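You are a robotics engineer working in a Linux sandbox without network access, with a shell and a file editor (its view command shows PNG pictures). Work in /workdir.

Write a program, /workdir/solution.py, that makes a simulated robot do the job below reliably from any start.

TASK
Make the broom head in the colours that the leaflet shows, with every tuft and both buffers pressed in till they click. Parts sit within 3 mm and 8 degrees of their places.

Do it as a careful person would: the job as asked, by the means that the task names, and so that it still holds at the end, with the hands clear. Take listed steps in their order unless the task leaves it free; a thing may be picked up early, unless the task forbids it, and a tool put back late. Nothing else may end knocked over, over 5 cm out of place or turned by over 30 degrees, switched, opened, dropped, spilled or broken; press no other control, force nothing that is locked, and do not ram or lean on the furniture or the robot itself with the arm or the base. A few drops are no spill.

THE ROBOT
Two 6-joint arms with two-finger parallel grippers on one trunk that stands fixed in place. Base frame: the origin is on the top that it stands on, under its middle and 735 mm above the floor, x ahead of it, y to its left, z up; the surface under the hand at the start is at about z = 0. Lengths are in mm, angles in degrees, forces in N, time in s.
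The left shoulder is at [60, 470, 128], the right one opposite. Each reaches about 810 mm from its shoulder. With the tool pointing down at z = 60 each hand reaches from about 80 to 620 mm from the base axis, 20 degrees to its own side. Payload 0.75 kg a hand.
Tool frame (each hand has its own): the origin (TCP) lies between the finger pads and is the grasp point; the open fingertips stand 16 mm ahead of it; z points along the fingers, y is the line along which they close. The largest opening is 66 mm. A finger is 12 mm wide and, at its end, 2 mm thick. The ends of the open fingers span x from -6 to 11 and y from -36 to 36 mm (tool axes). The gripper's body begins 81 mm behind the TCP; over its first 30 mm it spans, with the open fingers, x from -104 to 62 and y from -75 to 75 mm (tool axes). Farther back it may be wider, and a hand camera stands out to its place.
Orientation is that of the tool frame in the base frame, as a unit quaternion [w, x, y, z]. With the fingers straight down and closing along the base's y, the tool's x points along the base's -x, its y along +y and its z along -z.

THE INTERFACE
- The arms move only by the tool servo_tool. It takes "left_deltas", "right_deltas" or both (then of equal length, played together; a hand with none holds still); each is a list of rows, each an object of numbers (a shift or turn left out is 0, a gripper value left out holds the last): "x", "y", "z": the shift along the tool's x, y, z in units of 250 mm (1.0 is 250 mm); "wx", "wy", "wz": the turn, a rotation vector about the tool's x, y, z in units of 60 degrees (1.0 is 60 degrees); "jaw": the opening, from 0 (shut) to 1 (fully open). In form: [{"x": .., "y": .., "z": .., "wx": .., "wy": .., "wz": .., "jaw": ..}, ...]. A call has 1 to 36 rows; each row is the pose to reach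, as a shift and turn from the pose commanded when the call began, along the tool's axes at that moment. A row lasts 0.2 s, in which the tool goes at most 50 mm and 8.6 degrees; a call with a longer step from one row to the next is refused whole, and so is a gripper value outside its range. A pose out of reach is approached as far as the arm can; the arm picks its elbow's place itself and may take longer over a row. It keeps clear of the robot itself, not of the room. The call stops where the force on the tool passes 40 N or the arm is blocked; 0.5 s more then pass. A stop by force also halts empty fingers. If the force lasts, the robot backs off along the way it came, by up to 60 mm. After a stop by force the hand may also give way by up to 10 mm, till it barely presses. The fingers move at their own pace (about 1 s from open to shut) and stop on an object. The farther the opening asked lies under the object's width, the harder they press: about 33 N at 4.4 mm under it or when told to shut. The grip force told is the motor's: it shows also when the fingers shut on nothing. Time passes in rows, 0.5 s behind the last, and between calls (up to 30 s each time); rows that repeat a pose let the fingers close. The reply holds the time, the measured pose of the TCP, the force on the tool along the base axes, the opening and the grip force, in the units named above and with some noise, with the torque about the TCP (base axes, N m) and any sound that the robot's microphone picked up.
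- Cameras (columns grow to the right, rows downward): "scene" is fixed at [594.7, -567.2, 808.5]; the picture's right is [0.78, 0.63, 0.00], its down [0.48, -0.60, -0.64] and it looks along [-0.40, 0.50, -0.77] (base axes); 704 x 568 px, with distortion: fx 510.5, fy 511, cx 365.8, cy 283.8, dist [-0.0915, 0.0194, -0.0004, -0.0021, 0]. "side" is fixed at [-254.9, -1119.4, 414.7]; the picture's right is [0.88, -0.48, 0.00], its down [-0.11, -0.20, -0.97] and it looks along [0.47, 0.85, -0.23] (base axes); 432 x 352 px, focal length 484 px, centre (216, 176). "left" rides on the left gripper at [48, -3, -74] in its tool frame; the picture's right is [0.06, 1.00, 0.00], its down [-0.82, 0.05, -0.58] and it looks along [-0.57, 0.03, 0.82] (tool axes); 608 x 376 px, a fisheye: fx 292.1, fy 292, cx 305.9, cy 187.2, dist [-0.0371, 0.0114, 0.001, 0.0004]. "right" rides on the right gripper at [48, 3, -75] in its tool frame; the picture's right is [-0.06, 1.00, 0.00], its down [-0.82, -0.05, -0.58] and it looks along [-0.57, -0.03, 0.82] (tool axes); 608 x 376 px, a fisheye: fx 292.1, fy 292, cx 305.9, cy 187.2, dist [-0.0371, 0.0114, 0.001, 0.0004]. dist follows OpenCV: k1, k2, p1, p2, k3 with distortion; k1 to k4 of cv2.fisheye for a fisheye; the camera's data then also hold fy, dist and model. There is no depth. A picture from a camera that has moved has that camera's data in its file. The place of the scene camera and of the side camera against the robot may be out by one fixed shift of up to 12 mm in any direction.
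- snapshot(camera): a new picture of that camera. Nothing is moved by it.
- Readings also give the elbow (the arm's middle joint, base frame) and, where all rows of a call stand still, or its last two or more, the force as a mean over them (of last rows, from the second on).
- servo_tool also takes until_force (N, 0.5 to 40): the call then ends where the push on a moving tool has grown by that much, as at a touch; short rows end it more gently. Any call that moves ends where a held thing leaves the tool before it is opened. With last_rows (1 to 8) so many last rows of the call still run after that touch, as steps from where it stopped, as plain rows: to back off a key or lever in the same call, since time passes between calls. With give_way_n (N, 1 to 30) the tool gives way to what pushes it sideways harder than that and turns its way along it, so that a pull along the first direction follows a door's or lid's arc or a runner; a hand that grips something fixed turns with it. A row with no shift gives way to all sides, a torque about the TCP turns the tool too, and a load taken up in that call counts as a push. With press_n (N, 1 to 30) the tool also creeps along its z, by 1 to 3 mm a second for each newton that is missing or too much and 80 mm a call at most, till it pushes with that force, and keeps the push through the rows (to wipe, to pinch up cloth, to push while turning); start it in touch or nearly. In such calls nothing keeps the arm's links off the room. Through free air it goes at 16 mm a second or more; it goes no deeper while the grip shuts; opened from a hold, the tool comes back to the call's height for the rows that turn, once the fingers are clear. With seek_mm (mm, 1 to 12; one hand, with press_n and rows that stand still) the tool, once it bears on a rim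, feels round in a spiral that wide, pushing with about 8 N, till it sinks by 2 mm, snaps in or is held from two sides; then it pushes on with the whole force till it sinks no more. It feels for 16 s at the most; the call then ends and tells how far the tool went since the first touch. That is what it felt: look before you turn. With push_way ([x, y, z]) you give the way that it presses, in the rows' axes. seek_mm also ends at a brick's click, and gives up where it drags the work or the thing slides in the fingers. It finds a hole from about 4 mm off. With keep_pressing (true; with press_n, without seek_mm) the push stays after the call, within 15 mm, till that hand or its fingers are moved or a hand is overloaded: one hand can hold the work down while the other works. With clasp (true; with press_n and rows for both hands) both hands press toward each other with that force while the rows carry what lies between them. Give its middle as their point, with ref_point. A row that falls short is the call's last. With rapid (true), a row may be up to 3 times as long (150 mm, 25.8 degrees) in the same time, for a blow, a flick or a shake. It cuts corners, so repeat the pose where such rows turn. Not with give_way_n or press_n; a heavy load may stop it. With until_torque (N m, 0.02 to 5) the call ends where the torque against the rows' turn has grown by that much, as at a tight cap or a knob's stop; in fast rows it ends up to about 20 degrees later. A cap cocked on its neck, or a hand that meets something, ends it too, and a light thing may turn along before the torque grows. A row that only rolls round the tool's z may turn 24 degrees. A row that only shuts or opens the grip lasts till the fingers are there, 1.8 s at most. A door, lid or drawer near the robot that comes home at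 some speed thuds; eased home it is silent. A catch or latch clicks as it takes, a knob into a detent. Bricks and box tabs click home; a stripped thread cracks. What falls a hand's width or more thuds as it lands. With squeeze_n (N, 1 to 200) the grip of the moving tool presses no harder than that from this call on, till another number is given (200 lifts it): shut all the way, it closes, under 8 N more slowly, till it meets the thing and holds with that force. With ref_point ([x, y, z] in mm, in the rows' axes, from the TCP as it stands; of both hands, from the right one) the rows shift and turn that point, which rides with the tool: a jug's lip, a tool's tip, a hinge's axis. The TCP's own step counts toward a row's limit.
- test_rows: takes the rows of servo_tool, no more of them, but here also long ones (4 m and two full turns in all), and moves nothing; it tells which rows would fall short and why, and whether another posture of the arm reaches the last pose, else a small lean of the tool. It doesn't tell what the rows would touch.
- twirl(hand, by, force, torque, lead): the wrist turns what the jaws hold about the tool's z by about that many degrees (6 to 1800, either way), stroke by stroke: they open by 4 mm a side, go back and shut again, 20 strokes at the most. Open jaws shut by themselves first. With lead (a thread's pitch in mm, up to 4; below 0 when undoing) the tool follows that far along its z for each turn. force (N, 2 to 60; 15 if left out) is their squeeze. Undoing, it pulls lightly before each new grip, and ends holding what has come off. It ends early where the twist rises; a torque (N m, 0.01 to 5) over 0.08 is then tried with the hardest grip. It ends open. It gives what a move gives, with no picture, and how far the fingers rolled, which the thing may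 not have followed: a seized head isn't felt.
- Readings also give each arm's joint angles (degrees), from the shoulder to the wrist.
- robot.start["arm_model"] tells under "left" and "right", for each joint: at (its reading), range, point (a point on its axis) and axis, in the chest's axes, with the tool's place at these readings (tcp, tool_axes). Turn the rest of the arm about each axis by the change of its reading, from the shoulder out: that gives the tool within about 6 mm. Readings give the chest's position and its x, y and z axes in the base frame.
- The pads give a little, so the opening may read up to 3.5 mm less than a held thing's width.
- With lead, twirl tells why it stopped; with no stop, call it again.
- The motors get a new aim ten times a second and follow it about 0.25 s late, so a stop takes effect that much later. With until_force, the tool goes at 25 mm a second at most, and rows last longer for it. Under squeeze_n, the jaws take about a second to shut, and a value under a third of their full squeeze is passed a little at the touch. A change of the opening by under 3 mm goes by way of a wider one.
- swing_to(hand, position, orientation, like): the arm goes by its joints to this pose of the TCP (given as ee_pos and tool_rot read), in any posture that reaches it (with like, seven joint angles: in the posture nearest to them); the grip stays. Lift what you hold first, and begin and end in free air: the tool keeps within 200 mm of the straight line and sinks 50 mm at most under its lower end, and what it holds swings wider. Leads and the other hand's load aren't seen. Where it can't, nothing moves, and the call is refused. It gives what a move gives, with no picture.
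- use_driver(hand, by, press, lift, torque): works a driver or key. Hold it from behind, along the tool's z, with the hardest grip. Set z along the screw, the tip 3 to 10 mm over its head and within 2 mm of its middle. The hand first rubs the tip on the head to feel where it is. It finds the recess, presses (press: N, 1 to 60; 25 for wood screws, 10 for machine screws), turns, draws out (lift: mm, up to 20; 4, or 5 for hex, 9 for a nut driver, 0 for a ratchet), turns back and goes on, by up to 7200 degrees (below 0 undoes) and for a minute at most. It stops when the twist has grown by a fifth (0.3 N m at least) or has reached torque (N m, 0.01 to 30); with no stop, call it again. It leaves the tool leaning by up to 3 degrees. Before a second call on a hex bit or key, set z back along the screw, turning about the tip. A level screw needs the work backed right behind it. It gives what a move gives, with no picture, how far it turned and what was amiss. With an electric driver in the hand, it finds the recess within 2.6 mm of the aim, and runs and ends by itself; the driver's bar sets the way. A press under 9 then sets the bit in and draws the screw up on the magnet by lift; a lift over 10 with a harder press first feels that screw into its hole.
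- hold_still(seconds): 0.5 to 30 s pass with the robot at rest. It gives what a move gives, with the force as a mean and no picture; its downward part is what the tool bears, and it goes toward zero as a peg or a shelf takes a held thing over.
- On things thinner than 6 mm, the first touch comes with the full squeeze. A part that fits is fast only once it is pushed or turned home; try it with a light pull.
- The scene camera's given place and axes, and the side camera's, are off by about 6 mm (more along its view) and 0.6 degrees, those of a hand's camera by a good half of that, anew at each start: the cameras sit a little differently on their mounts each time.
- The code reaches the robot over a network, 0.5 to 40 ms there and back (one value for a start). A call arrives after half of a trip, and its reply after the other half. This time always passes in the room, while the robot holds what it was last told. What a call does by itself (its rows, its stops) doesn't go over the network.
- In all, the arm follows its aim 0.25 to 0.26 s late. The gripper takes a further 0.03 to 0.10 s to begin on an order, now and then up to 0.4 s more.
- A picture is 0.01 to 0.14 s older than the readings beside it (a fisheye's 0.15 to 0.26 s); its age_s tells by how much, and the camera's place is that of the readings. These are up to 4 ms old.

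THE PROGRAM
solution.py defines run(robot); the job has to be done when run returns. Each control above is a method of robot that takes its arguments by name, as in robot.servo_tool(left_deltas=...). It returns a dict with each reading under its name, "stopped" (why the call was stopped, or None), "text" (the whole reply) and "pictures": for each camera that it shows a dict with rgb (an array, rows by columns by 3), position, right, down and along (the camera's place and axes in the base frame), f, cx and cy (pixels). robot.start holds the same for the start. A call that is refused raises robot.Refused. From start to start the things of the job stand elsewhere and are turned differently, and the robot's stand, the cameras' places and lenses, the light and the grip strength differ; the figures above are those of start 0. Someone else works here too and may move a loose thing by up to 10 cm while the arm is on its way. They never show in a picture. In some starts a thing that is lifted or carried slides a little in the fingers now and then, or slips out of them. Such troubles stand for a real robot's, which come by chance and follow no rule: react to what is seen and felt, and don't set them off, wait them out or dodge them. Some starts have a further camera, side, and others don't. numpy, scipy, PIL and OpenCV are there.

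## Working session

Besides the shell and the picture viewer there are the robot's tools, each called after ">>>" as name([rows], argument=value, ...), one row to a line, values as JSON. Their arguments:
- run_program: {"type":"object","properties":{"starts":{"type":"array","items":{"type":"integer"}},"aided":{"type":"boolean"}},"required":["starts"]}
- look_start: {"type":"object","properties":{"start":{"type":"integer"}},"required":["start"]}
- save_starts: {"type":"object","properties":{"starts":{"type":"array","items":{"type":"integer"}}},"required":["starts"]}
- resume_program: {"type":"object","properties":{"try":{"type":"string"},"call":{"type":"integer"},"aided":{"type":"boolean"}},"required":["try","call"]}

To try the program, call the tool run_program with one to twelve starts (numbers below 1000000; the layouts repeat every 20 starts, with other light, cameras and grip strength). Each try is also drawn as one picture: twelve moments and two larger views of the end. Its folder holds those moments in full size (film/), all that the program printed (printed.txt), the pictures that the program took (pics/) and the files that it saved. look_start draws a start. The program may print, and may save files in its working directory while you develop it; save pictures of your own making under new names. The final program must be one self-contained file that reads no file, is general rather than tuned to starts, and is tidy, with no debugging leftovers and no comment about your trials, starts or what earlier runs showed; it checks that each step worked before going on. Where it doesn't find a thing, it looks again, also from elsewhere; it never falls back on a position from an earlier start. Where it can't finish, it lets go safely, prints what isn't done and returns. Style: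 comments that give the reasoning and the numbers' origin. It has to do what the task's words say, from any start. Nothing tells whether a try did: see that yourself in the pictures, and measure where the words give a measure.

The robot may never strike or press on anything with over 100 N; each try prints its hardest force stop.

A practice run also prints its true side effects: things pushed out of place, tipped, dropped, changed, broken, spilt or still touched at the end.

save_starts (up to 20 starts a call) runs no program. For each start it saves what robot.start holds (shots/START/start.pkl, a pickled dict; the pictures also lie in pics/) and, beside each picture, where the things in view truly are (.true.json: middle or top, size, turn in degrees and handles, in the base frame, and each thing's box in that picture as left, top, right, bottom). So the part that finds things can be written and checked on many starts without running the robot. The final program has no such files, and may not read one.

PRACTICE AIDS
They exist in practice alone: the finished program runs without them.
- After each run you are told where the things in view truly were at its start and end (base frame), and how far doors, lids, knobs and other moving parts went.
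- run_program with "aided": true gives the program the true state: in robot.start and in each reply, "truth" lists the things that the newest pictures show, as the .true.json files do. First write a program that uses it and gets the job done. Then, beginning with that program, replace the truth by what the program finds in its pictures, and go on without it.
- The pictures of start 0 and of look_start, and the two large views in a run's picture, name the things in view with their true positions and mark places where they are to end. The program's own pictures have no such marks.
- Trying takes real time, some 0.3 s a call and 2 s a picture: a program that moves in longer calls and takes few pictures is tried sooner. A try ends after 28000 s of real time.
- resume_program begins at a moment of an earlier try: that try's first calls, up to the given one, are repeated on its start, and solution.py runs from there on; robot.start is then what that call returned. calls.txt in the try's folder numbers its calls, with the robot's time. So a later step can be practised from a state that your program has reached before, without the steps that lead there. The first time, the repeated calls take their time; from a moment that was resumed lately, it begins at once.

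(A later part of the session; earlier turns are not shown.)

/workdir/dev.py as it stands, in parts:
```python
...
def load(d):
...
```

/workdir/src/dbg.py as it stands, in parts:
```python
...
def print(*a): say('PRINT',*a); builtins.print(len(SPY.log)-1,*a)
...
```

```bash
cd /workdir; cat src/f_plan.py; cat src/a_head.py
```

```text
# Heights of the TCP: fingertips clear a set tuft (102 high) at OVER, and so does a held tuft at CARRY.
OVER, CARRY = 140.0, 190.0
TCP, FINGERTIPS = np.zeros(3), np.array([4.5, 0, 16])       # in the tool's frame
SHOVE, FORK = 70.0, 6.0     # how far a tuft is pushed out of a corner, and an opening that centres its peg
ROLLS = np.array([rz(roll) for roll in range(0, 360, 15)])


@lru_cache
def hand_points(opening):
    """Points on the fingers, as the hand's camera shows them, and on the body, as the robot's description bounds it."""
    z = np.arange(16.0, -81, -6)
    low, high, thick = (np.interp(-z, (-16, 0, 20, 45, 62), sizes)
                        for sizes in ((-1, -6, -10, -17, -22), (10, 12, 17, 26, 32), (2, 6, 10, 16, 26)))
    fingers = [np.c_[x, side * (opening / 2 + y), z] for x in (low, (low + high) / 2, high)
               for y in (0 * z, thick) for side in (-1, 1)]

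    def box(*spans):
        grid = np.stack(np.meshgrid(*[np.linspace(a, b, round((b - a) / 17) + 1) for a, b in spans]), -1).reshape(-1, 3)
        return grid[np.any((grid == grid.min(axis=0)) | (grid == grid.max(axis=0)), axis=1)]

    palm, camera = box((-104, 62), (-75, 75), (-111, -81)), box((34, 62), (-17, 17), (-81, -64))
    wrist = box((-45, 45), (-45, 45), (-240, -111))
    return np.concatenate(fingers), np.concatenate([palm, camera, wrist])


class Grasp:
    """A way to hold a part: its axis leans against the fingers, foot toward the camera, and a point on it is at pad."""

    def __init__(self, kind, lean, pad, h, spare=7):
        axis = -ry(lean)[:, 2]
        self.held, self.lean, self.by_tips = Part(kind, pad - h * axis, axis), lean, pad[2] > 0
        widest = h + 9 / max(0.1, abs(axis[0]))      # a cone is held where it leaves the pads
        self.width = 2 * self.held.radius(widest)
        self.opening = self.width + 2 * spare
        self.risk = (pad[2] - 8) * 0.7 + abs(h - 0.6 * self.held.length) / 20       # of a shallow or lopsided hold

    @staticmethod
    def usual(kind):
        """Some lean lets the camera see the foot; more gives reach; much takes up what lies, by the fingertips."""
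        if kind == "buffer":
            return [Grasp(kind, lean, (4, 0, 10), 10.5) for lean in (8, 18, 28, 45)]
        return ([Grasp(kind, lean, (2.5, 0, 0), 70) for lean in (14, 22, 29, 35)]
                + [Grasp(kind, lean, (4, 0, 7), 62) for lean in (35, 42, 48, 68, 90, -90)])

    @staticmethod
    def makeshift(kind):
        """For what has fallen into a corner: anywhere along it, at any lean, and by less of the fingertips."""
        return [Grasp(kind, lean, (4, 0, z), h, spare) for lean in range(-110, 111, 20) for z in (8, 12)
                for h in ((8,) if kind == "buffer" else (18, 32, 46, 60, 72)) for spare in (2.5, 5)]


def letting_go(part):
    """The opening that leaves 3 mm on each side."""
    return 2 * part.radius(part.length) + 6


def alike(a, b, shift, spin):
    """Whether two poses differ by less than this shift and this turn."""
    return math.dist(a[0], b[0]) < shift and np.linalg.norm(rotvec(a[1].T @ b[1])) < spin


def aligned(held, place, axes):
    """The pose nearest to this attitude that has the held part at place."""
    axes = shortest_turn(axes @ held.axis, place.axis) @ axes
    return place.foot - axes @ held.foot, axes


# One leg of a part's way: where the tool takes it up, and where it is to go (None: anywhere in the open).
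# With no grasp, the part is only pushed on from that pose.
Move = namedtuple("Move", "cost part arm grasp pose place", defaults=[None] * 5)


class Planner:
    """Chooses hand, grasp and attitude so that the hand keeps clear of everything, and the next move of a part."""

    def __init__(self, bench, arms):
        self.bench, self.arms = bench, arms
        self.shunned = []       # poses at which a grasp has failed

    def crowding(self, p, axes, opening, others, slack=0.0):
        """A cost for the hand's way straight down to this pose; infinite if it cuts a margin by more than slack."""
        fingers, body = (p + points @ axes.T for points in hand_points(opening))
        beside_board = np.abs(self.bench.stock.local(body)[:, 1]) > 400     # other work, up to 45 mm high, lies there
        floor = np.maximum(self.bench.height(body, 10), 45 * beside_board)
        gaps = [(fingers[:, 2] - self.bench.height(fingers, 2)).min() * 4, (body[:, 2] - floor).min() - 4]
        points = np.concatenate([fingers, body])
        gaps.append(self.bench.distance_to_uprights(points).min() - 8)
        low = points[points[:, 2] < 125]
        for other in others:
            near = low[np.linalg.norm(low - other.middle, axis=1) < 100]
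            if len(near) and min(gaps) >= -slack:
                gaps.append(other.distance(near + np.arange(0, 81, 16)[:, None, None] * UP).min() - 2)
        return np.inf if min(gaps) < -slack else np.sum(6 * np.exp(-np.array(gaps) / 4))

    @staticmethod
    def poses(arm, held, place, tilt=55, slant=20):
        """(cost, pose) for each turn of the hand about the part's axis that has the held part at place.

        The fingers point down within tilt degrees, and the line between them is level within slant.
        """
        frame = rz(heading(place.axis)) @ ry(math.degrees(math.acos(np.clip(place.axis[2], -1, 1))))
        upright = shortest_turn(DOWN @ held.axis, UP) @ DOWN
        turns = frame @ ROLLS @ upright
        steep = -turns[:, 2, 2] > math.cos(math.radians(tilt))
        level = np.abs(turns[:, 2, 1]) < math.sin(math.radians(slant))
        for axes in turns[steep & level]:
            p = place.foot - axes @ held.foot
            strain = arm.strain(p, axes)
            if (strain < 1 and arm.strain(np.r_[p[:2], OVER], axes) < 1
                    and arm.strain(*arm.within_reach(np.r_[p[:2], CARRY], axes)) < 1.05):
                yield 2 * strain ** 4 + 5 * abs(axes[2, 1]), (p, axes)

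    def roomiest(self, poses, opening, others, slack=0.0, to_beat=np.inf):
        """The (cost, pose) that is best when its crowding counts too."""
        best = np.inf, None
        for cost, pose in sorted(poses, key=first):
            if cost < min(best[0], to_beat):
                best = min(best, (cost + self.crowding(*pose, opening, others, slack), pose), key=first)
        return best

    def untried(self, poses):
        return [(cost, pose) for cost, pose in poses if not any(alike(pose, other, 6, 20) for other in self.shunned)]

    def pose_to_take(self, arm, grasp, part, others):
        return self.roomiest(self.untried(self.poses(arm, grasp.held, part)), grasp.opening, others)

    def pose_to_leave(self, arm, held, place, others):
        return self.roomiest(self.poses(arm, held, place), letting_go(held), others)

    def makeshift(self, part, others, arms, limit=np.inf):
        """The best move that takes up a part anyhow, if it costs less than limit; the fingers may brush past things."""
        best = Move(limit)
        for grasp in Grasp.makeshift(part.kind):
            for arm in arms:
                poses = self.untried(self.poses(arm, grasp.held, part, 45, 45))
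                cost, pose = self.roomiest(poses, grasp.opening, others + [part], 4.0, best.cost - grasp.risk)
                best = min(best, Move(cost + grasp.risk, part, arm, grasp, pose), key=first)
        return best if best.pose else None

    def shove(self, part, others, arms):
        """The best move that pushes a lying tuft along itself, if possible toward the nearer end of the stock."""
        best = Move(np.inf)
        for h in (-14, part.length + 14) if part.is_tuft and not part.upright else ():
            behind = Part(part.kind, part.at(h) - 2 * UP)
            way = SHOVE * unit((part.middle - behind.foot) * [1, 1, 0])
            gain = abs(self.bench.stock.local(part.middle + way)[1]) / 3
            for arm, lean in product(arms, range(-30, 46, 15)):
                tips = Part(part.kind, FINGERTIPS, -ry(lean)[:, 2])     # as if they set a part down behind the tuft
                for cost, (p, axes) in self.untried(self.poses(arm, tips, behind)):
                    cost += self.crowding(p, axes, FORK, others + [part], 2.0) - gain
                    if cost < best.cost and arm.strain(p + way, axes) < 1:
                        cost += sum(self.crowding(p + k * way / 3, axes, FORK, others, 2.0) for k in (1, 2, 3)) / 2
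                        best = min(best, Move(cost, part, arm, None, (p, axes)), key=first)
        return best if best.pose else None

    def way_out(self, part, pose, opening, others):
        """How to draw a gripped part 70 mm out from between others: straight up unless along itself is freer."""
        h, reach = np.linspace(0, part.length, 9), np.arange(10, 71, 10)[:, None, None]

        def hand_passes(way):
            return all(self.crowding(pose[0] + d * way, pose[1], opening, others, 2.0) < np.inf for d in (35, 70))

        def room(way):      # brushing past by 2 mm is as good as any room
            return min([(other.distance(part.at(h) + reach * way) - part.radius(h)).min() for other in others] + [-2])

        lengthwise = [unit(np.r_[way[:2], max(way[2], 0.1)]) for way in (part.axis, -part.axis) if way[2] > -0.3]
        return 70 * max([UP, *filter(hand_passes, lengthwise)], key=room)

    def is_hole(self, place):
        return place.foot[2] < self.bench.height(place.foot) - 5

    @staticmethod
    def is_free(place, others):
        """No other part is at this place or over it."""
        h = np.linspace(0, place.length, 9)
        column = place.at(h) + np.arange(0, 81, 10)[:, None, None] * UP
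        return all((other.distance(column) - place.radius(h)).min() > 3 for other in others)

    def spots(self):
        """Places on the bare board, well away from the arms' feet."""
        xs, ys = (-40, 0, 35, 95, 135, 175, 212), (-350, -305, -255, -75, -38, 0, 38, 75, 255, 305, 350)
        spots = self.bench.stock.at(level_grid(xs, ys, MAT_Z - STOCK_Z))
        return spots[(self.bench.height(spots, 30) == MAT_Z) & (self.bench.distance_to_uprights(spots) > 60)]

    def stands(self, kind):
        """Where a part may wait between two grasps: a tuft in a rack or lying on the board, a buffer on the board."""
        if kind == "buffer":
            return [Part(kind, spot) for spot in self.spots()]
        axes = [rz(yaw) @ unit([HEAD_TO, 0, HEAD_R - PEG_R]) for yaw in range(0, 360, 45)]
        # It is let go 4 mm up, which keeps the fingertips off the board.
        lying = [Part(kind, spot + (PEG_R + 4) * UP - TUFT_LENGTH / 2 * axis * [1, 1, 0], axis)
                 for spot in self.spots() for axis in axes]
        return ([Part(kind, seat) for seat in self.bench.seats[len(STOCK_HOLES):]]
                + [part for part in lying if np.all(self.bench.height(part.at([0, 40, 80]), 14) == MAT_Z)])

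    def open_stand(self, arm, held, others):
        """The place on the board with most room where a held part can be left: lying, upright, or else as it hangs."""
        hangs = DOWN @ held.axis
        lift = max(0, -hangs[2]) * held.length + math.hypot(*hangs[:2]) * held.radius(held.length)
        stands = [(0, stand) for stand in self.stands(held.kind) if not stand.upright]
        for spot in self.spots():
            stands += [(0, Part(held.kind, spot)), (10, Part(held.kind, spot + lift * UP, hangs))]

        def cost(stand):
            ends = stand.at([0, stand.length])
            room = min(70, self.bench.distance_to_uprights(ends).min() / 2,
                       *(other.distance(ends).min() for other in others))
            walls = sum(np.any(self.bench.height(ends + reach * ring(8)[:, None]) != MAT_Z) for reach in (20, 35, 50))
            return self.pose_to_leave(arm, held, stand, others)[0] - room / 5 + 2 * walls

        return min(((extra + cost(stand), stand) for extra, stand in stands), key=first)[1]

    def next_move(self, part, goals, others, relays=0):
        """The first leg of the part's best way to a goal by that many stands, found backward; None if there is none."""
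        grasps = Grasp.usual(part.kind)

        @lru_cache(None)
        def way(arm, grasp, place, leaving):
            if place.is_tuft and not (place.upright or grasp.by_tips):
                return np.inf, None
            if not leaving:
                return self.pose_to_take(arm, grasp, place, others)
            # The more a part leans in the hand, the less sure is its foot's place. A rack's holes forgive that.
            if place.upright and place.foot[2] > MAT_Z + 5 and abs(grasp.lean) > 35:
                return np.inf, None
            return self.pose_to_leave(arm, grasp.held, place, others)

        def best_leg(start, ends):
            best = Move(np.inf)
            for grasp in grasps:
                for arm in self.arms:
                    cost = abs(grasp.lean) / 10 + grasp.by_tips
                    if ends and cost + ends[0][0] < best.cost:
                        picking, pose = way(arm, grasp, start, False)
                        for rest, end in ends:
                            total = cost + picking + rest + math.dist(start.foot, end.foot) / 200
                            if total < best.cost:
                                total += way(arm, grasp, end, True)[0]
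                                best = min(best, Move(total, start, arm, grasp, pose, end), key=first)
            return best

        ends = [(0, goal) for goal in goals if self.is_free(goal, others)]
        stands = [stand for stand in self.stands(part.kind) if relays and self.is_free(stand, others)]
        for _ in range(relays):
            ends = sorted([(best_leg(stand, ends).cost, stand) for stand in stands], key=first)
            ends = [end for end in ends if end[0] < np.inf]
        move = best_leg(part, ends)
        return move if move.pose else None

    def move_aside(self, part, others):
        stands = [stand for stand in self.stands(part.kind) if math.dist(stand.middle, part.middle) > 100]
        return self.next_move(part, stands, others) or self.makeshift(part, others, self.arms)


"""Assemble the broom head that the leaflet shows.

The hand cameras do all the seeing. The arms' errors are first fitted to the hole patterns of the stock
and the racks; then the leaflet is read and the parts are found. Each part is measured again before it
is gripped and once more in the hand, lowered by touch, and pressed till its click is heard. A part
that lies, or is out of one arm's reach, goes by way of a rack or the board. After any trouble the hand
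is emptied and the bench is searched anew.

Lengths are in mm, angles in degrees and forces in N, in the base frame unless another is named.
"""

import copy
import math
from collections import namedtuple
from functools import cached_property, lru_cache
from itertools import product
from operator import itemgetter

import cv2
import numpy as np
from scipy import ndimage
from scipy.optimize import least_squares
from scipy.spatial.transform import Rotation

first = itemgetter(0)       # candidates are tuples that begin with their cost or their match
UP = np.array([0.0, 0.0, 1.0])
DOWN = np.diag([-1.0, 1.0, -1.0])       # the tool pointing down, closing along the base's y

# The work, in mm, as the hand cameras measure it.
KINDS = "cream", "golden", "dark", "buffer"
MAT_Z, RACK_Z, STEP_Z, STOCK_Z = 12.0, 24.0, 22.0, 36.0
HOLE_R, HOLE_DEPTH = 6.7, 14.0
STOCK_HOLES = np.array([(42.0 * row, 40.0 * col) for row in (0.5, -0.5) for col in range(-3, 4)])
PINS, PIN_TOP = np.array([(0.0, -163.0), (0.0, 163.0)]), 37.0
RACK_HOLES = np.array([(-30.0, 60.0 * k - 90) for k in range(4)] + [(30.0, 60.0 * k - 60) for k in range(3)])


class Trouble(Exception):
    """A step did not work."""


def unit(v):
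    return np.asarray(v, float) / (np.linalg.norm(v) + 1e-12)


def turn(rotvec):
    """The matrix of a rotation vector in degrees."""
    return cv2.Rodrigues(np.radians(np.asarray(rotvec, float)))[0]


def rotvec(matrix):
    return Rotation.from_matrix(matrix).as_rotvec(degrees=True)


def rx(a):
    return turn([a, 0, 0])


def ry(a):
    return turn([0, a, 0])


def rz(a):
    return turn([0, 0, a])


def shortest_turn(a, b):
    """The matrix that turns one unit vector into another."""
    normal = np.cross(a, b)
    return turn(unit(normal) * math.degrees(math.atan2(np.linalg.norm(normal), a @ b)))


def heading(v):
    return math.degrees(math.atan2(v[1], v[0]))


def attitude(yaw, lean=0.0):
    """The tool pointing down with its camera looking toward yaw, the fingers leaning that way by lean."""
    return rz(yaw) @ ry(-lean) @ DOWN
```

```bash
cd /workdir; awk 'NR>=1' runs/029_start64/say.txt | cut -c1-190 | sed -n '/^ *4[3-9][0-9] /,$p' | head -120
```

```text
432 593s   lower 7.66 n 9 start [2.1, 6.6, 23.8] cross [1.6, 0.5, 12.2] end [1.3, -3.5, 7.7] F [0.0, -0.1, 7.3]
433 594s     push 0.0 at [1.5, -3.5, 7.9] F [-0.6, 0.0, 0.1]
437 598s   held 0.81 cream[43.9, 1.1, 56.8][-0.64, -0.01, -0.77] gap 21.0 q [-33.0, -87.0, 105.0, -40.0, 57.0, 74.0] truth-[-3.3, 5.3, 2.5] tilt 11
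440 601s   held 0.85 cream[44.3, -0.0, 56.8][-0.64, -0.0, -0.77] gap 21.0 q [-33.0, -83.0, 111.0, -46.0, 49.0, 82.0] truth-[-2.8, 5.0, 2.4] tilt 10
440 601s   drift [0.0, 0.0, 0.0]
450 611s   lower 7.52 n 9 start [1.8, 6.7, 23.6] cross [0.6, -0.3, 13.0] end [0.8, -4.0, 7.5] F [1.8, -0.2, 7.2]
451 612s     push 0.0 at [0.7, -3.9, 7.6] F [-0.6, 0.5, -0.4]
455 616s   held 0.86 cream[46.2, 0.8, 53.6][-0.68, -0.01, -0.74] gap 21.0 q [-33.0, -88.0, 105.0, -40.0, 56.0, 74.0] truth-[-2.7, 4.4, 2.0] tilt 12
458 620s   held 0.87 cream[46.4, 0.2, 53.4][-0.68, -0.0, -0.73] gap 21.0 q [-32.0, -84.0, 113.0, -50.0, 49.0, 87.0] truth-[-3.3, 4.3, 2.2] tilt 10
458 620s   drift [0.0, 0.0, 0.0]
467 629s   lower 8.45 n 8 start [3.0, 8.0, 23.8] cross [0.1, 0.8, 14.5] end [0.4, -3.4, 8.5] F [-0.3, -0.3, 7.2]
468 630s     push 0.0 at [0.2, -3.3, 8.6] F [-0.2, -1.1, 0.8]
472 634s   held 0.85 cream[47.3, -0.1, 52.7][-0.69, 0.0, -0.72] gap 21.0 q [-32.0, -88.0, 107.0, -44.0, 56.0, 78.0] truth-[-3.4, 5.2, 2.4] tilt 12
475 638s   held 0.44 cream[46.0, -5.3, 53.2][-0.68, 0.05, -0.73] gap 7.0 q [-32.0, -84.0, 114.0, -52.0, 48.0, 90.0] truth-[0.2, -11.1, 59.7] tilt 91
475 638s   held 0.4 cream[45.8, -5.2, 53.4][-0.67, 0.06, -0.74] gap 7.0 q [-32.0, -84.0, 114.0, -52.0, 48.0, 90.0] truth-[-0.4, -11.0, 59.8] tilt 91
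475 638s PRINT Trying again: the cream part is not properly in the hand
477 640s  PUT cream[212.7, 166.7, 12.0] lay40
512 683s   lower -0.12 n 32 start [-112.4, -9.7, 53.7] cross [-0.5, -0.3, 46.7] end [-0.0, 0.57, -0.12] F [0.8, -2.0, 0.5]
513 684s     push 2.0 at [-0.92, 0.93, -0.72] F [0.6, 2.1, 0.0]
557 736s STOCK {'cream': 1, 'golden': 0, 'dark': 0, 'buffer': 0}
600 804s STOCK {'cream': 1, 'golden': 0, 'dark': 0, 'buffer': 0}
600 804s PRINT Trying again: no cream part is found that can be brought to a seat
644 874s STOCK {'cream': 1, 'golden': 0, 'dark': 0, 'buffer': 0}
687 947s STOCK {'cream': 1, 'golden': 0, 'dark': 0, 'buffer': 0}
687 947s PRINT Trying again: no cream part is found that can be brought to a seat
731 1026s STOCK {'cream': 1, 'golden': 0, 'dark': 0, 'buffer': 0}
774 1098s STOCK {'cream': 0, 'golden': 0, 'dark': 0, 'buffer': 0} cream[241.8, -33.7, 108.6][-0.13, -0.99, 0.09]
774 1098s PICK right cream[241.8, -33.7, 108.6][-0.13, -0.99, 0.09] L 35 q [49.0, -82.0, 121.0, 80.0, 33.0, 94.0]
781 1137s   look 0.61 cream[241.8, -33.7, 108.6][-0.13, -0.99, 0.09] truth-[-6.7, -11.7, -50.1] tilt 0 [0.6, 0.58, 0.41, 0.51, 0.61, 0.45, 0.58, 0.4, 0.51, 0.58, 0.53, 0.41]
781 1137s PRINT Trying again: the cream part is no longer where it was
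825 1190s STOCK {'cream': 1, 'golden': 0, 'dark': 0, 'buffer': 0}
868 1257s STOCK {'cream': 0, 'golden': 0, 'dark': 0, 'buffer': 0} cream[265.6, -134.6, 121.8][-0.99, 0.09, -0.1]
868 1257s PICK right cream[265.6, -134.6, 121.8][-0.99, 0.09, -0.1] L 42 q [94.0, -69.0, 104.0, -52.0, 75.0, -55.0]
876 1294s   look 0.85 cream[238.3, -143.5, 66.4][0.5, 0.67, -0.55] truth-[-28.3, -8.4, 17.4] tilt 0 [0.52, 0.39, 0.37, 0.43, 0.58, 0.64, 0.22, 0.85, 0.66, 0.42]
876 1294s PICK left cream[238.3, -143.5, 66.4][0.5, 0.67, -0.55] L 90M10 q [-59.0, -31.0, 46.0, -34.0, 66.0, -102.0]
884 1313s   look 0.69 cream[226.1, -178.1, 79.4][0.44, 0.77, -0.45] truth-[-13.8, 22.1, 0.7] tilt 0 [0.55, 0.3, 0.69, 0.48, 0.43]
884 1313s   makeshift 30.46 cream[76.0, 0.0, 12.0][-1.0, -0.0, -0.0] open 29.92 24.92 [262.5, -114.5, 55.7] [-0.22, -0.39, -0.89] [-0.87, 0.5, 0.0]
909 1340s   lower 21.08 n 23 start [-0.8, 11.1, 69.5] cross [-0.7, 0.4, 58.8] end [1.7, -1.8, 21.1] F [3.1, -3.4, 2.0]
909 1340s PRINT Trying again: something is in the fingers' way to the cream part
953 1391s STOCK {'cream': 0, 'golden': 0, 'dark': 0, 'buffer': 0}
953 1391s PICK right cream[232.6, -112.6, 36.0] L 14 q [61.0, -75.0, 99.0, 11.0, 53.0, -32.0]
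963 1412s   look 0.55 cream[231.0, -98.9, 36.0] truth-[-1.0, 14.9, -14.0] tilt 0 [0.52, 0.23, 0.45, 0.14, 0.51, 0.25, 0.46, 0.55, 0.39]
968 1419s   lower 0.06 n 3 start [1.3, -0.8, 8.5] cross [-1.0, 0.3, 0.1] end [-1.0, 0.3, 0.1] F [0.0, 1.1, 1.5]
969 1421s   gap 22.0 cream[19.0, -0.0, 68.1][-0.23, 0.0, -0.97]
969 1421s  PUT cream[304.2, -229.1, 12.0] rack
972 1424s   held 0.4 cream[17.0, -0.2, 67.0][-0.21, -0.01, -0.98] gap 21.7 q [38.0, -86.0, 96.0, 14.0, 72.0, -53.0] truth-[0.8, 15.3, -15.5] tilt 1
972 1424s   held 0.46 cream[15.3, 0.8, 54.8][-0.22, -0.01, -0.97] gap 21.7 q [38.0, -86.0, 96.0, 14.0, 72.0, -53.0] truth-[1.4, 15.7, -27.8] tilt 1
972 1424s PRINT Trying again: the cream part is not properly in the hand
974 1426s  PUT cream[345.8, -51.5, 12.0] lay40
984 1439s   lower 35.07 n 8 start [-1.3, -10.0, 52.1] cross [-1.3, -1.6, 46.3] end [0.7, 2.2, 35.1] F [1.1, 0.7, 7.5]
985 1440s     push 2.0 at [0.0, 1.3, 35.3] F [-0.9, -1.3, -0.4]
1029 1490s STOCK {'cream': 1, 'golden': 0, 'dark': 0, 'buffer': 0}
1072 1550s STOCK {'cream': 0, 'golden': 0, 'dark': 0, 'buffer': 0}
1072 1550s PICK left cream[342.8, 17.1, 34.4][-0.02, 0.02, 1.0] L 14 q [-60.0, -51.0, 65.0, 7.0, 64.0, -26.0]
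1075 1571s   look 0.73 cream[342.5, 18.3, 34.4] truth-[-2.5, 3.7, -0.4] tilt 1 [0.73]
1081 1579s   lower -0.32 n 4 start [-0.7, -0.1, 10.8] cross [-0.7, -0.1, -0.32] end [-0.7, -0.1, -0.32] F [0.5, -0.1, 0.6]
1082 1580s   gap 21.3 cream[18.6, 0.0, 67.8][-0.23, -0.0, -0.97]
1082 1580s  PUT cream[189.4, -88.1, 22.0] seat
1084 1584s    reply servo_tool {'heard': 'thud'}
1086 1587s PRINT dev drop [312.3, -5.0, 190.0]
1086 1587s PRINT Trying again: dropped
1130 1638s STOCK {'cream': 0, 'golden': 0, 'dark': 0, 'buffer': 0}
1130 1638s PICK left cream[242.1, -27.8, 36.0] L 14 q [-65.0, -48.0, 58.0, -12.0, 73.0, 57.0]
1133 1647s   look 0.97 cream[242.4, -28.2, 36.0] truth-[-2.4, 2.2, -3.0] tilt 1 [0.97]
1139 1654s   lower -1.09 n 4 start [-0.1, 0.4, 11.0] cross [-0.5, 0.7, -1.1] end [-0.5, 0.7, -1.1] F [-0.2, 1.2, 0.7]
1140 1655s   gap 21.7 cream[19.0, 0.0, 66.9][-0.24, -0.0, -0.97]
1140 1655s  PUT cream[306.7, 50.9, 12.0] rack
1143 1658s   held 0.76 cream[19.1, 0.6, 66.4][-0.25, -0.01, -0.97] gap 21.7 q [-54.0, -59.0, 62.0, -11.0, 81.0, 51.0] truth-[-2.3, 2.6, -3.6] tilt 2
1146 1661s   held 1.0 cream[18.9, 1.3, 67.2][-0.24, -0.02, -0.97] gap 21.7 q [-54.0, -58.0, 70.0, -12.0, 72.0, 53.0] truth-[-3.4, 2.6, -3.5] tilt 1
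1146 1661s   drift [0.0, 0.0, 0.0]
1151 1667s   lower 25.37 n 4 start [-1.3, 2.9, 27.6] cross [1.1, -2.0, 25.4] end [1.1, -2.0, 25.4] F [1.4, -0.4, 14.7]
1152 1668s     push 0.0 at [1.1, -2.1, 25.4] F [-0.1, -0.7, -0.6]
1156 1672s   held 0.68 cream[18.3, 1.8, 65.6][-0.24, -0.03, -0.97] gap 21.7 q [-55.0, -60.0, 64.0, -9.0, 78.0, 35.0] truth-[-2.0, 1.9, -5.4] tilt 2
1159 1675s   held 0.95 cream[31.7, 3.1, 60.3][-0.41, -0.05, -0.91] gap 21.3 q [-55.0, -59.0, 71.0, -10.0, 70.0, 37.0] truth-[-2.9, 1.7, -5.2] tilt 15
1159 1675s   drift [0.0, 0.0, 0.0]
1165 1682s   lower 26.49 n 5 start [7.7, 3.7, 28.2] cross [1.2, -2.2, 26.5] end [1.2, -2.2, 26.5] F [2.5, 0.0, 10.7]
1166 1683s     push 0.0 at [1.1, -2.4, 26.5] F [0.5, -0.6, 0.5]
1170 1687s   held 0.84 cream[30.9, 4.1, 59.3][-0.41, -0.07, -0.91] gap 21.3 q [-51.0, -62.0, 68.0, -22.0, 75.0, 58.0] truth-[-3.0, 0.8, -4.4] tilt 3
1173 1690s   held 0.71 cream[30.5, 4.2, 60.0][-0.4, -0.07, -0.91] gap 21.3 q [-52.0, -63.0, 79.0, -21.0, 60.0, 46.0] truth-[-3.2, 1.1, -4.5] tilt 3
1173 1690s   drift [0.0, 0.0, 0.0]
1178 1696s   lower 26.5 n 4 start [-0.5, 3.0, 29.7] cross [1.4, -2.5, 26.5] end [1.4, -2.5, 26.5] F [1.4, -0.1, 13.9]
1179 1697s     push 0.0 at [1.5, -2.5, 26.5] F [0.1, -0.7, -0.1]
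1183 1700s   held 0.72 cream[29.5, 4.2, 60.5][-0.39, -0.06, -0.92] gap 21.3 q [-52.0, -64.0, 71.0, -19.0, 70.0, 41.0] truth-[-2.2, 0.9, -3.8] tilt 3
1186 1703s   held 0.64 cream[29.2, 3.9, 60.6][-0.38, -0.06, -0.92] gap 21.3 q [-52.0, -62.0, 78.0, -19.0, 61.0, 44.0] truth-[-3.0, 1.4, -4.5] tilt 3
1186 1703s   drift [0.0, 0.0, 0.0]
1191 1709s   lower 26.64 n 4 start [-0.2, 0.5, 28.9] cross [1.4, -2.0, 26.6] end [1.4, -2.0, 26.6] F [0.1, 1.2, 12.2]
1192 1710s     push 0.0 at [1.5, -2.4, 26.6] F [0.4, -2.8, 1.2]
1196 1713s   held 0.74 cream[28.3, 3.0, 60.5][-0.38, -0.04, -0.93] gap 21.3 q [-52.0, -64.0, 71.0, -18.0, 71.0, 41.0] truth-[-3.2, 1.5, -4.2] tilt 3
1199 1716s   held 0.69 cream[28.4, 2.9, 60.3][-0.38, -0.03, -0.93] gap 21.3 q [-53.0, -63.0, 78.0, -17.0, 62.0, 42.0] truth-[-2.7, 0.7, -4.7] tilt 3
1199 1716s   drift [0.0, 0.0, 0.0]
1204 1722s   lower 27.1 n 4 start [-1.8, 1.9, 28.5] cross [0.6, -2.6, 27.1] end [0.6, -2.6, 27.1] F [-0.2, 0.7, 14.2]
1205 1723s     push 0.0 at [0.4, -2.6, 27.1] F [-0.5, -0.2, -0.7]
1209 1727s   held 0.8 cream[27.4, 1.3, 60.0][-0.37, -0.0, -0.93] gap 21.0 q [-52.0, -61.0, 67.0, -19.0, 76.0, 55.0] truth-[-3.5, 1.0, -4.6] tilt 2
1212 1730s   held 0.87 cream[27.2, 0.8, 59.9][-0.37, 0.0, -0.93] gap 21.0 q [-53.0, -61.0, 76.0, -19.0, 65.0, 58.0] truth-[-3.3, 1.6, -5.0] tilt 2
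1212 1730s   drift [0.0, 0.0, 0.0]
1217 1735s   lower 27.48 n 4 start [-1.8, 2.4, 28.6] cross [0.7, -2.0, 27.5] end [0.7, -2.0, 27.5] F [-2.3, 1.9, 15.1]
1218 1736s     push 0.0 at [0.5, -2.3, 27.4] F [0.1, -1.1, 1.7]
1222 1740s   held 0.83 cream[26.5, -1.1, 60.3][-0.35, 0.03, -0.93] gap 21.0 q [-52.0, -62.0, 68.0, -17.0, 74.0, 55.0] truth-[-3.7, 1.5, -4.5] tilt 3
1225 1743s   held 1.0 cream[25.9, -1.3, 62.4][-0.34, 0.01, -0.94] gap 21.0 q [-53.0, -62.0, 76.0, -17.0, 64.0, 57.0] truth-[-2.5, 2.0, -3.1] tilt 3
1225 1743s   drift [0.0, 0.0, 0.0]
1230 1748s   lower 25.52 n 4 start [-0.1, 1.9, 27.4] cross [0.4, -1.8, 25.5] end [0.4, -1.8, 25.5] F [-0.7, 3.6, 13.2]
1231 1749s     push 0.0 at [0.5, -1.9, 25.5] F [-0.2, -1.7, 0.2]
1235 1753s   held 0.82 cream[24.8, -1.7, 62.1][-0.33, 0.02, -0.94] gap 21.0 q [-53.0, -62.0, 67.0, -16.0, 75.0, 54.0] truth-[-2.2, 1.8, -4.0] tilt 3
1238 1756s   held 0.96 cream[24.1, -0.5, 63.4][-0.31, 0.0, -0.95] gap 21.0 q [-53.0, -61.0, 75.0, -16.0, 66.0, 56.0] truth-[-2.9, 1.6, -2.8] tilt 2
1238 1756s   drift [0.0, 0.0, 0.0]
1243 1761s   lower 25.31 n 4 start [-0.4, 1.9, 28.1] cross [0.6, -1.5, 25.3] end [0.6, -1.5, 25.3] F [-1.1, 1.8, 13.9]
1244 1762s     push 0.0 at [0.4, -1.8, 25.2] F [1.5, -1.7, 3.0]
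1245 1763s PRINT Trying again: the cream part would not go in
1247 1765s  PUT cream[212.7, 166.7, 12.0] lay40
1262 1782s   lower 31.55 n 13 start [8.3, 10.1, 58.4] cross [-0.1, 0.8, 46.6] end [1.3, -4.0, 31.5] F [-0.2, -1.3, 6.2]
1263 1783s     push 2.0 at [1.2, -3.9, 31.5] F [-1.5, 0.5, 3.3]
1307 1835s STOCK {'cream': 0, 'golden': 0, 'dark': 0, 'buffer': 0} dark[446.2, 206.9, 22.0][0.95, -0.28, -0.12] cream[289.8, 198.3, 52.1][0.14, -0.27, 0.95]
1307 1835s PICK left cream[289.8, 198.3, 52.1][0.14, -0.27, 0.95] L 35 q [-47.0, -82.0, 106.0, -6.0, 51.0, 18.0]
1313 1867s   look 0.63 cream[290.8, 194.7, 52.5][0.09, -0.09, 0.99] truth-[-3.3, -0.2, -2.2] tilt 17 [0.6, 0.52, 0.59, 0.63]
1319 1877s   lower 24.24 n 4 start [4.1, -4.0, 25.4] cross [2.1, 0.4, 24.2] end [2.8, -1.6, 24.2] F [-2.0, 8.2, 23.0]
1319 1877s PRINT Trying again: something is in the fingers' way to the cream part
1363 1928s STOCK {'cream': 0, 'golden': 0, 'dark': 0, 'buffer': 0} dark[445.9, 207.0, 22.1][0.95, -0.28, -0.13] cream[292.1, 197.2, 50.8][0.09, -0.26, 0.96]
1363 1928s PICK left cream[292.1, 197.2, 50.8][0.09, -0.26, 0.96] L 35 q [-46.0, -83.0, 107.0, -11.0, 50.0, 29.0]
1369 1957s   look 0.7 cream[292.9, 196.9, 51.0][0.1, -0.22, 0.97] truth-[-3.8, 3.0, 0.2] tilt 17 [0.7, 0.69, 0.51, 0.58]
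1374 1964s   lower 0.15 n 3 start [-0.5, 0.3, 8.9] cross [0.41, -0.0, 0.15] end [0.41, -0.0, 0.15] F [0.8, 0.6, 0.1]
```

```bash
cd /workdir; head -c 1500 runs/029_start64/say.txt; echo; cat src/dbg.py | head -130
```

```text
123 163s STOCK {'cream': 0, 'golden': 0, 'dark': 0, 'buffer': 0}
123 163s PICK left cream[324.6, 299.3, 12.0] L 14 q [-39.0, -85.0, 116.0, 14.0, 53.0, -63.0]
127 186s   look 0.86 cream[324.3, 300.1, 12.0] truth-[-4.3, 3.9, 0.0] tilt 0 [0.86]
132 193s   lower 0.03 n 3 start [-0.3, 0.2, 8.6] cross [0.11, -0.9, 0.03] end [0.11, -0.9, 0.03] F [0.2, 0.1, 0.3]
133 194s   gap 21.3 cream[18.6, 0.0, 68.2][-0.23, 0.0, -0.97]
133 194s  PUT cream[231.8, -48.5, 22.0] seat
135 201s    reply servo_tool {'heard': 'thud'}
137 204s PRINT dev drop [257.1, 41.1, 190.0]
137 204s PRINT Trying again: dropped
181 255s STOCK {'cream': 0, 'golden': 0, 'dark': 0, 'buffer': 0} cream[259.5, 41.8, 31.3][1.0, 0.07, 0.07]
181 255s PICK left cream[244.3, 207.4, 12.0] L 14 q [-47.0, -83.0, 115.0, -15.0, 54.0, 65.0]
184 278s   look 0.84 cream[243.8, 208.0, 12.0] truth-[-3.9, 3.1, 0.0] tilt 0 [0.84]
190 285s   lower -0.55 n 4 start [-0.0, 0.3, 8.8] cross [0.47, 0.21, -0.55] end [0.47, 0.21, -0.55] F [-0.3, 0.1, 1.8]
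191 287s   gap 21.0 cream[18.5, -0.0, 67.6][-0.23, -0.0, -0.97]
191 287s  PUT cream[231.8, -48.5, 22.0] seat
194 291s   held 1.03 cream[17.3, 0.8, 67.7][-0.22, -0.0, -0.98] gap 21.0 q [-71.0, -49.0, 44.0, -1.0, 83.0, 3.0] truth-[-1.2, 2.6, 0.4] tilt 1
197 294s   held 1.05 cream[16.9, 1.3, 67.5][-0.21, -0.01, -0.98] gap 21.0 q [-71.0, -48.0, 53.0, -1.0, 74.0, 4.0] truth-[-1.1, 2.5, -0.1] tilt 1
197 294s   drift [0.38, 0.1, 0.0]
207 304s    reply servo_tool {'heard': 'snap'}
207 304s   lower 0.23 n 9 


import pickle, time, traceback, builtins
class Spy:
    """dev only: records calls"""
    def __init__(s,robot): s._r=robot; s.start=robot.start; s.Refused=robot.Refused; s.log=[('start',{},s.cp(robot.start))]; s.truth=robot.start.get('truth'); s.t=0
    def cp(s,r):
        d={k:v for k,v in r.items() if k!='pictures'}; d['pictures']={c:{a:b for a,b in p.items() if a!='rgb'} for c,p in r.get('pictures',{}).items()}; return d
    def __getattr__(s,n):
        f=getattr(s._r,n)
        def g(**k):
            r=f(**k); s.log.append((n,k,s.cp(r))); s.truth=r.get('truth',s.truth); s.t=r.get('time_s',s.t)
            extra={a:b for a,b in r.items() if not a.startswith(('left','right','chest')) and a not in('text','pictures','truth','time_s','taken','head pan, tilt','stops so far') and b}
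            if extra: say('   reply',n,extra)
            return r
        return g
SPY=None; _F=None; KEEP=[]; JOB=None
def fmt(x):
    if isinstance(x,np.ndarray): return np.round(x,2 if np.abs(x).max(initial=0)<=1 else 1).tolist()
    if isinstance(x,(float,np.floating)): return round(float(x),2)
    if isinstance(x,Part): return '%s%s%s'%(x.kind,fmt(x.foot),'' if x.axis[2]==1 else fmt(x.axis))
    if isinstance(x,Arm): return x.name
    return x
def say(*a):
    global _F
    if _F is None: _F=open('say.txt','w')
    builtins.print('%d %.0fs'%(len(SPY.log)-1,SPY.t),*map(fmt,a),file=_F,flush=True)
def print(*a): say('PRINT',*a); builtins.print(len(SPY.log)-1,*a)
def keep(tag,**k): KEEP.append((len(SPY.log)-1,tag,k))
def T3(p): return (p.kind,p.foot.copy(),p.axis.copy())
def wrap(owner,name,before=None,after=None):
    f=owner[name] if isinstance(owner,dict) else getattr(owner,name)
    def g(*a,**k):
        if before: before(*a,**k)
        r=f(*a,**k)
        if after: after(r,*a,**k)
        return r
    if isinstance(owner,dict): owner[name]=g
    else: setattr(owner,name,g)
def state(j): return dict(err=[a.error for a in j.arms],plates=[p.place.copy() for p in j.calibration.plates],sheet=j.bench.sheet,seats=[T3(p) for p in j.seats],placed=[j.seats.index(p) for p in j.placed],loose=[T3(p) for p in j.loose],busy=j.busy and j.busy.name,held=j.held and T3(j.held),board=[a.board_colour for a in j.arms])
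def restore(j,S):
    for a,e,b in zip(j.arms,S['err'],S['board']): a.error=e; a.board_colour=b
    j.calibration.stock=Plate(STOCK_HOLES,S['plates'][0]); j.bench=Bench(j.calibration.stock,j.arms); j.bench.sheet=S['sheet']; j.planner=Planner(j.bench,j.arms)
    j.seats=[Part(*p) for p in S['seats']]; j.placed=[j.seats[i] for i in S['placed']]; j.loose=[Part(*p) for p in S['loose']]
    j.busy={a.name:a for a in j.arms}.get(S['busy']); j.held=S['held'] and Part(*S['held'])
    for a in j.arms: a.swing(*a.pose)
def near_truth(p):
    c=p.at(p.length/2); T=[t for t in SPY.truth or [] if p.kind in t['name']]
    if not T: return ''
    t=min(T,key=lambda t:math.dist(c,t['centre'])); return 'truth-%s tilt %s'%(fmt(np.array(t['centre'])-c),t['tilt'])
G=globals(); PICK=[0]; PRE=[None]; TRY=[0]; GOAL=[None]; CFG=dict(inject=None,resume=None); RNG=np.random.default_rng(1)
wrap(Job,'take_stock',after=lambda r,j,l:(say('STOCK',j.missing(),*[p for p in j.loose if not p.upright]),keep('stock',**state(j))))
wrap(Job,'moves',before=lambda j,k:keep('state',**state(j)))
wrap(Job,'step',before=lambda j,m:say('PICK',m.arm,m.part,'L',(str(m.grasp.lean) if m.grasp else 'SHOVE')+('' if m.place else 'M%.0f'%m.cost),'q',m.arm.aim(*m.pose).round()))
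wrap(Job,'pick',before=lambda j,m:m.place or say('  makeshift',m.cost,m.grasp.held,'open',m.grasp.opening,m.grasp.width,m.pose[0],m.pose[1][:,2],m.pose[1][:,1]),after=lambda r,j,m:say('  gap',m.arm.gap,j.held))
wrap(Job,'shove',before=lambda j,m:say('  shove',m.cost,m.pose[0],m.pose[1][:,2],m.pose[1][:,1]))
wrap(Job,'lay',before=lambda j,a,p,d=0:say(' PUT',p,'lay%d'%d))
wrap(Job,'put',before=lambda j,a,p:(say(' PUT',p,'seat' if p in j.seats else 'rack'),TRY.__setitem__(0,0)))
wrap(Job,'poke',before=lambda j,a,p,s,ax:say('POKE',a,s))
QS=[]
wrap(G,'fit_upright',after=lambda r,*a:QS.append(r)); wrap(G,'fit_free',after=lambda r,*a:QS.append(r))
_insp=Job.inspect
def _inspect(j,a,p,ax):
    QS.clear()
    try: _insp(j,a,p,ax)
    finally: say('  look',max(QS,default=0.),p,near_truth(p),np.array(QS)); keep('look',part=T3(p),q=max(QS,default=0))
Job.inspect=_inspect
wrap(Job,'look_over',after=lambda r,j:(say('OVER',len(j.placed)),keep('over',**state(j))))
_travel=Job.travel
def _chaos(j,a,p,ax,jaw=None):
    if j.held and CFG.get('drops') and math.dist(a.pose[0][:2],p[:2])>60 and RNG.random()<CFG['rate']:
        CFG['drops']-=1; d=p-a.pose[0]; d[2]=0; q=p-unit(d)*min(np.linalg.norm(d)*.8,RNG.uniform(30,170)); _travel(j,a,q,ax); a.move(a.within_reach(q+unit(d)*50,ax),jaw=50,step=25); a.grip(50); a.grip(0); say('PRINT dev drop',q)
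        raise Trouble('dropped')
    _travel(j,a,p,ax,jaw)
Job.travel=_chaos
wrap(G,'fit_held',before=lambda v,p,s:PRE.__setitem__(0,T3(p)),after=lambda r,v,p,s:(say('  held',r,p.into(*v.tool),'gap',v.gap,'q',v.q.round(),near_truth(p)),keep('held',part=T3(p),prior=PRE[0],q=r)))
wrap(Job,'drift',after=lambda r,*a:say('  drift',r))
_over=Job.bring_over
def _bring(j,a,place):
    ax,goal=_over(j,a,place); TRY[0]+=1
    if CFG['inject'] and TRY[0]==1 and place in j.seats:
        d=rz(RNG.uniform(0,360))[:,0]*RNG.choice(CFG['inject'][not place.is_tuft]); say('  inject',np.linalg.norm(d),d); goal=goal+d
    return ax,goal
Job.bring_over=_bring
_lower=Arm.lower
def _low(a,pt,goal,free=0.0):
    n=len(SPY.log); GOAL[0]=goal; T=[a.where(pt)-goal]; sv=a.servo
    def servo(*x): sv(*x); T.append(a.where(pt)-goal)
    a.servo=servo
    try: r=_lower(a,pt,goal,free)
    finally: del a.servo
    T=np.array(T); cross=T[np.abs(T[:,2]-free).argmin()]
    say('  lower',r,'n',len(T)-1,'start',T[0],'cross',cross,'end',T[-1],'F',a.force); keep('lower',T=T,free=free,arm=a.name,n0=n-1); return r
Arm.lower=_low
wrap(Arm,'push',after=lambda r,a,pt,f:say('    push',float(f),'at',a.where(pt)-GOAL[0],'F',a.force))
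wrap(Job,'__init__',after=lambda r,j,robot:G.__setitem__('JOB',j))
_know=Job.get_to_know_the_bench
def _get(j):
    global RNG
    RNG=np.random.default_rng(int(abs(sum(SPY.start['left_ee_pos']))*10))
    if not SPY.start['time_s']: return _know(j)
    for name,call in CFG['resume']:
        L,K=pickle.load(open(f'/workdir/runs/{name}/log.pkl','rb'))
        if math.dist(L[call][2]['left_ee_pos']+L[call][2]['right_ee_pos'],SPY.start['left_ee_pos']+SPY.start['right_ee_pos'])<2: break
    say('resume',name,call)
    restore(j,[k for i,t,k in K if t in('state','dropped') and i<=call+1][-1])
Job.get_to_know_the_bench=_get
_moves=Job.moves
def _mv(j,k):
    CFG.setdefault('kind0',k)
    if CFG.get('one_kind') and k!=CFG['kind0']: raise SystemError('kind done')
    if CFG.get('shoves'):
        for p in j.loose:
            m=j.planner.shove(p,j.others(p),j.arms) if abs(j.bench.stock.local(p.middle)[0])<110 and abs(j.bench.stock.local(p.middle)[1])<200 else None
            if m: CFG['shoves']-=1; return iter([m])
    return _moves(j,k)
Job.moves=_mv
_run=run
def run(robot):
    global SPY
    SPY=Spy(robot)
    try: _run(SPY)
    except Exception: say(traceback.format_exc()); builtins.print(traceback.format_exc()[-600:])
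    finally: pickle.dump((SPY.log,KEEP),open('log.pkl','wb'))
```

```bash
cd /workdir; cat > t5.py <<'E'
import pickle,sys,math,numpy as np
for name in sys.argv[1:]:
    L,K=pickle.load(open(f'runs/{name}/log.pkl','rb'))
    last=None
    for i,(n,k,r) in enumerate(L):
        T=r.get('truth') or []
        for t in T:
            if 'stock' in t['name'] and 'cradle' not in t['name']:
                c=np.array(t.get('centre') or t.get('top'))
                if last is None or np.linalg.norm(c-last)>2:
                    print(name,i,n,t['name'],c,t.get('turn'),t.get('tilt'),'prev seen',None if last is None else li); last=c
                li=i
E
python t5.py 029_start64 029_start71
```

```text
(no output)
```

```bash
cd /workdir; python - <<'E'
import pickle
L,K=pickle.load(open('runs/029_start64/log.pkl','rb'))
print([t for t in L[0][2]['truth']][:3]); print([t['name'] for t in L[0][2]['truth']])
E
```

```text
[{'name': 'cream tuft', 'centre': [381.0, -48.0, 52.0], 'size': [25.0, 25.0, 80.0], 'yaw': -168.0, 'tilt': 0, 'foot_top_z': [12.0, 92.0]}, {'name': 'cream tuft', 'centre': [240.0, 211.0, 52.0], 'size': [25.0, 25.0, 80.0], 'yaw': -54.0, 'tilt': 0, 'foot_top_z': [12.0, 92.0]}, {'name': 'cream tuft', 'centre': [421.0, 83.0, 52.0], 'size': [25.0, 25.0, 80.0], 'yaw': 175.0, 'tilt': 0, 'foot_top_z': [12.0, 92.0]}]
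['cream tuft', 'cream tuft', 'cream tuft', 'cream tuft', 'cream tuft', 'cream tuft', 'golden tuft', 'golden tuft', 'golden tuft', 'golden tuft', 'dark brown tuft', 'dark brown tuft', 'dark brown tuft', 'dark brown tuft', 'rubber buffer', 'rubber buffer']
```

```bash
cd /workdir; cat > t5.py <<'E'
import pickle,sys,math,numpy as np
for name in sys.argv[1:]:
    L,K=pickle.load(open(f'runs/{name}/log.pkl','rb'))
    seated={}
    for i,(n,k,r) in enumerate(L):
        T=r.get('truth') or []
        if n!='snapshot': continue
        cur=[(t['name'][:5],*t['centre'],t['tilt']) for t in T if 'tuft' in t['name'] and 58<t['centre'][2]<90 ]
        new=[c for c in cur if not any(math.dist(c[1:4],s)<3 for s in seated)]
        for c in new: seated[c[1:4]]=i
        if new: print(name,i,new)
E
python t5.py 029_start64 029_start71 | cut -c1-260 | head -70
```

```text
029_start64 213 [('cream', 231.0, -45.0, 62.0, 0)]
029_start64 245 [('cream', 188.0, -45.0, 62.0, 0)]
029_start64 336 [('cream', 231.0, -85.0, 62.0, 0)]
029_start64 368 [('cream', 231.0, -125.0, 62.0, 0)]
029_start64 401 [('cream', 188.0, -125.0, 62.0, 0)]
029_start64 990 [('cream', 331.0, -68.0, 73.0, 1), ('cream', 375.0, -1.0, 74.0, 1), ('cream', 353.0, -34.0, 73.0, 1), ('cream', 340.0, 22.0, 74.0, 1), ('cream', 296.0, -44.0, 73.0, 1)]
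029_start64 1091 [('cream', 259.0, -64.0, 72.0, 1), ('cream', 331.0, -29.0, 73.0, 1), ('cream', 312.0, 9.0, 74.0, 1), ('cream', 240.0, -26.0, 73.0, 1)]
029_start64 1268 [('cream', 239.0, 119.0, 76.0, 17), ('cream', 310.0, 156.0, 78.0, 17), ('cream', 274.0, 138.0, 77.0, 17), ('cream', 220.0, 155.0, 88.0, 17)]
029_start71 274 [('cream', 280.0, 5.0, 62.0, 0)]
029_start71 305 [('cream', 238.0, 5.0, 62.0, 0)]
029_start71 648 [('cream', 300.0, -276.0, 69.0, 2), ('cream', 258.0, -275.0, 69.0, 2)]
```

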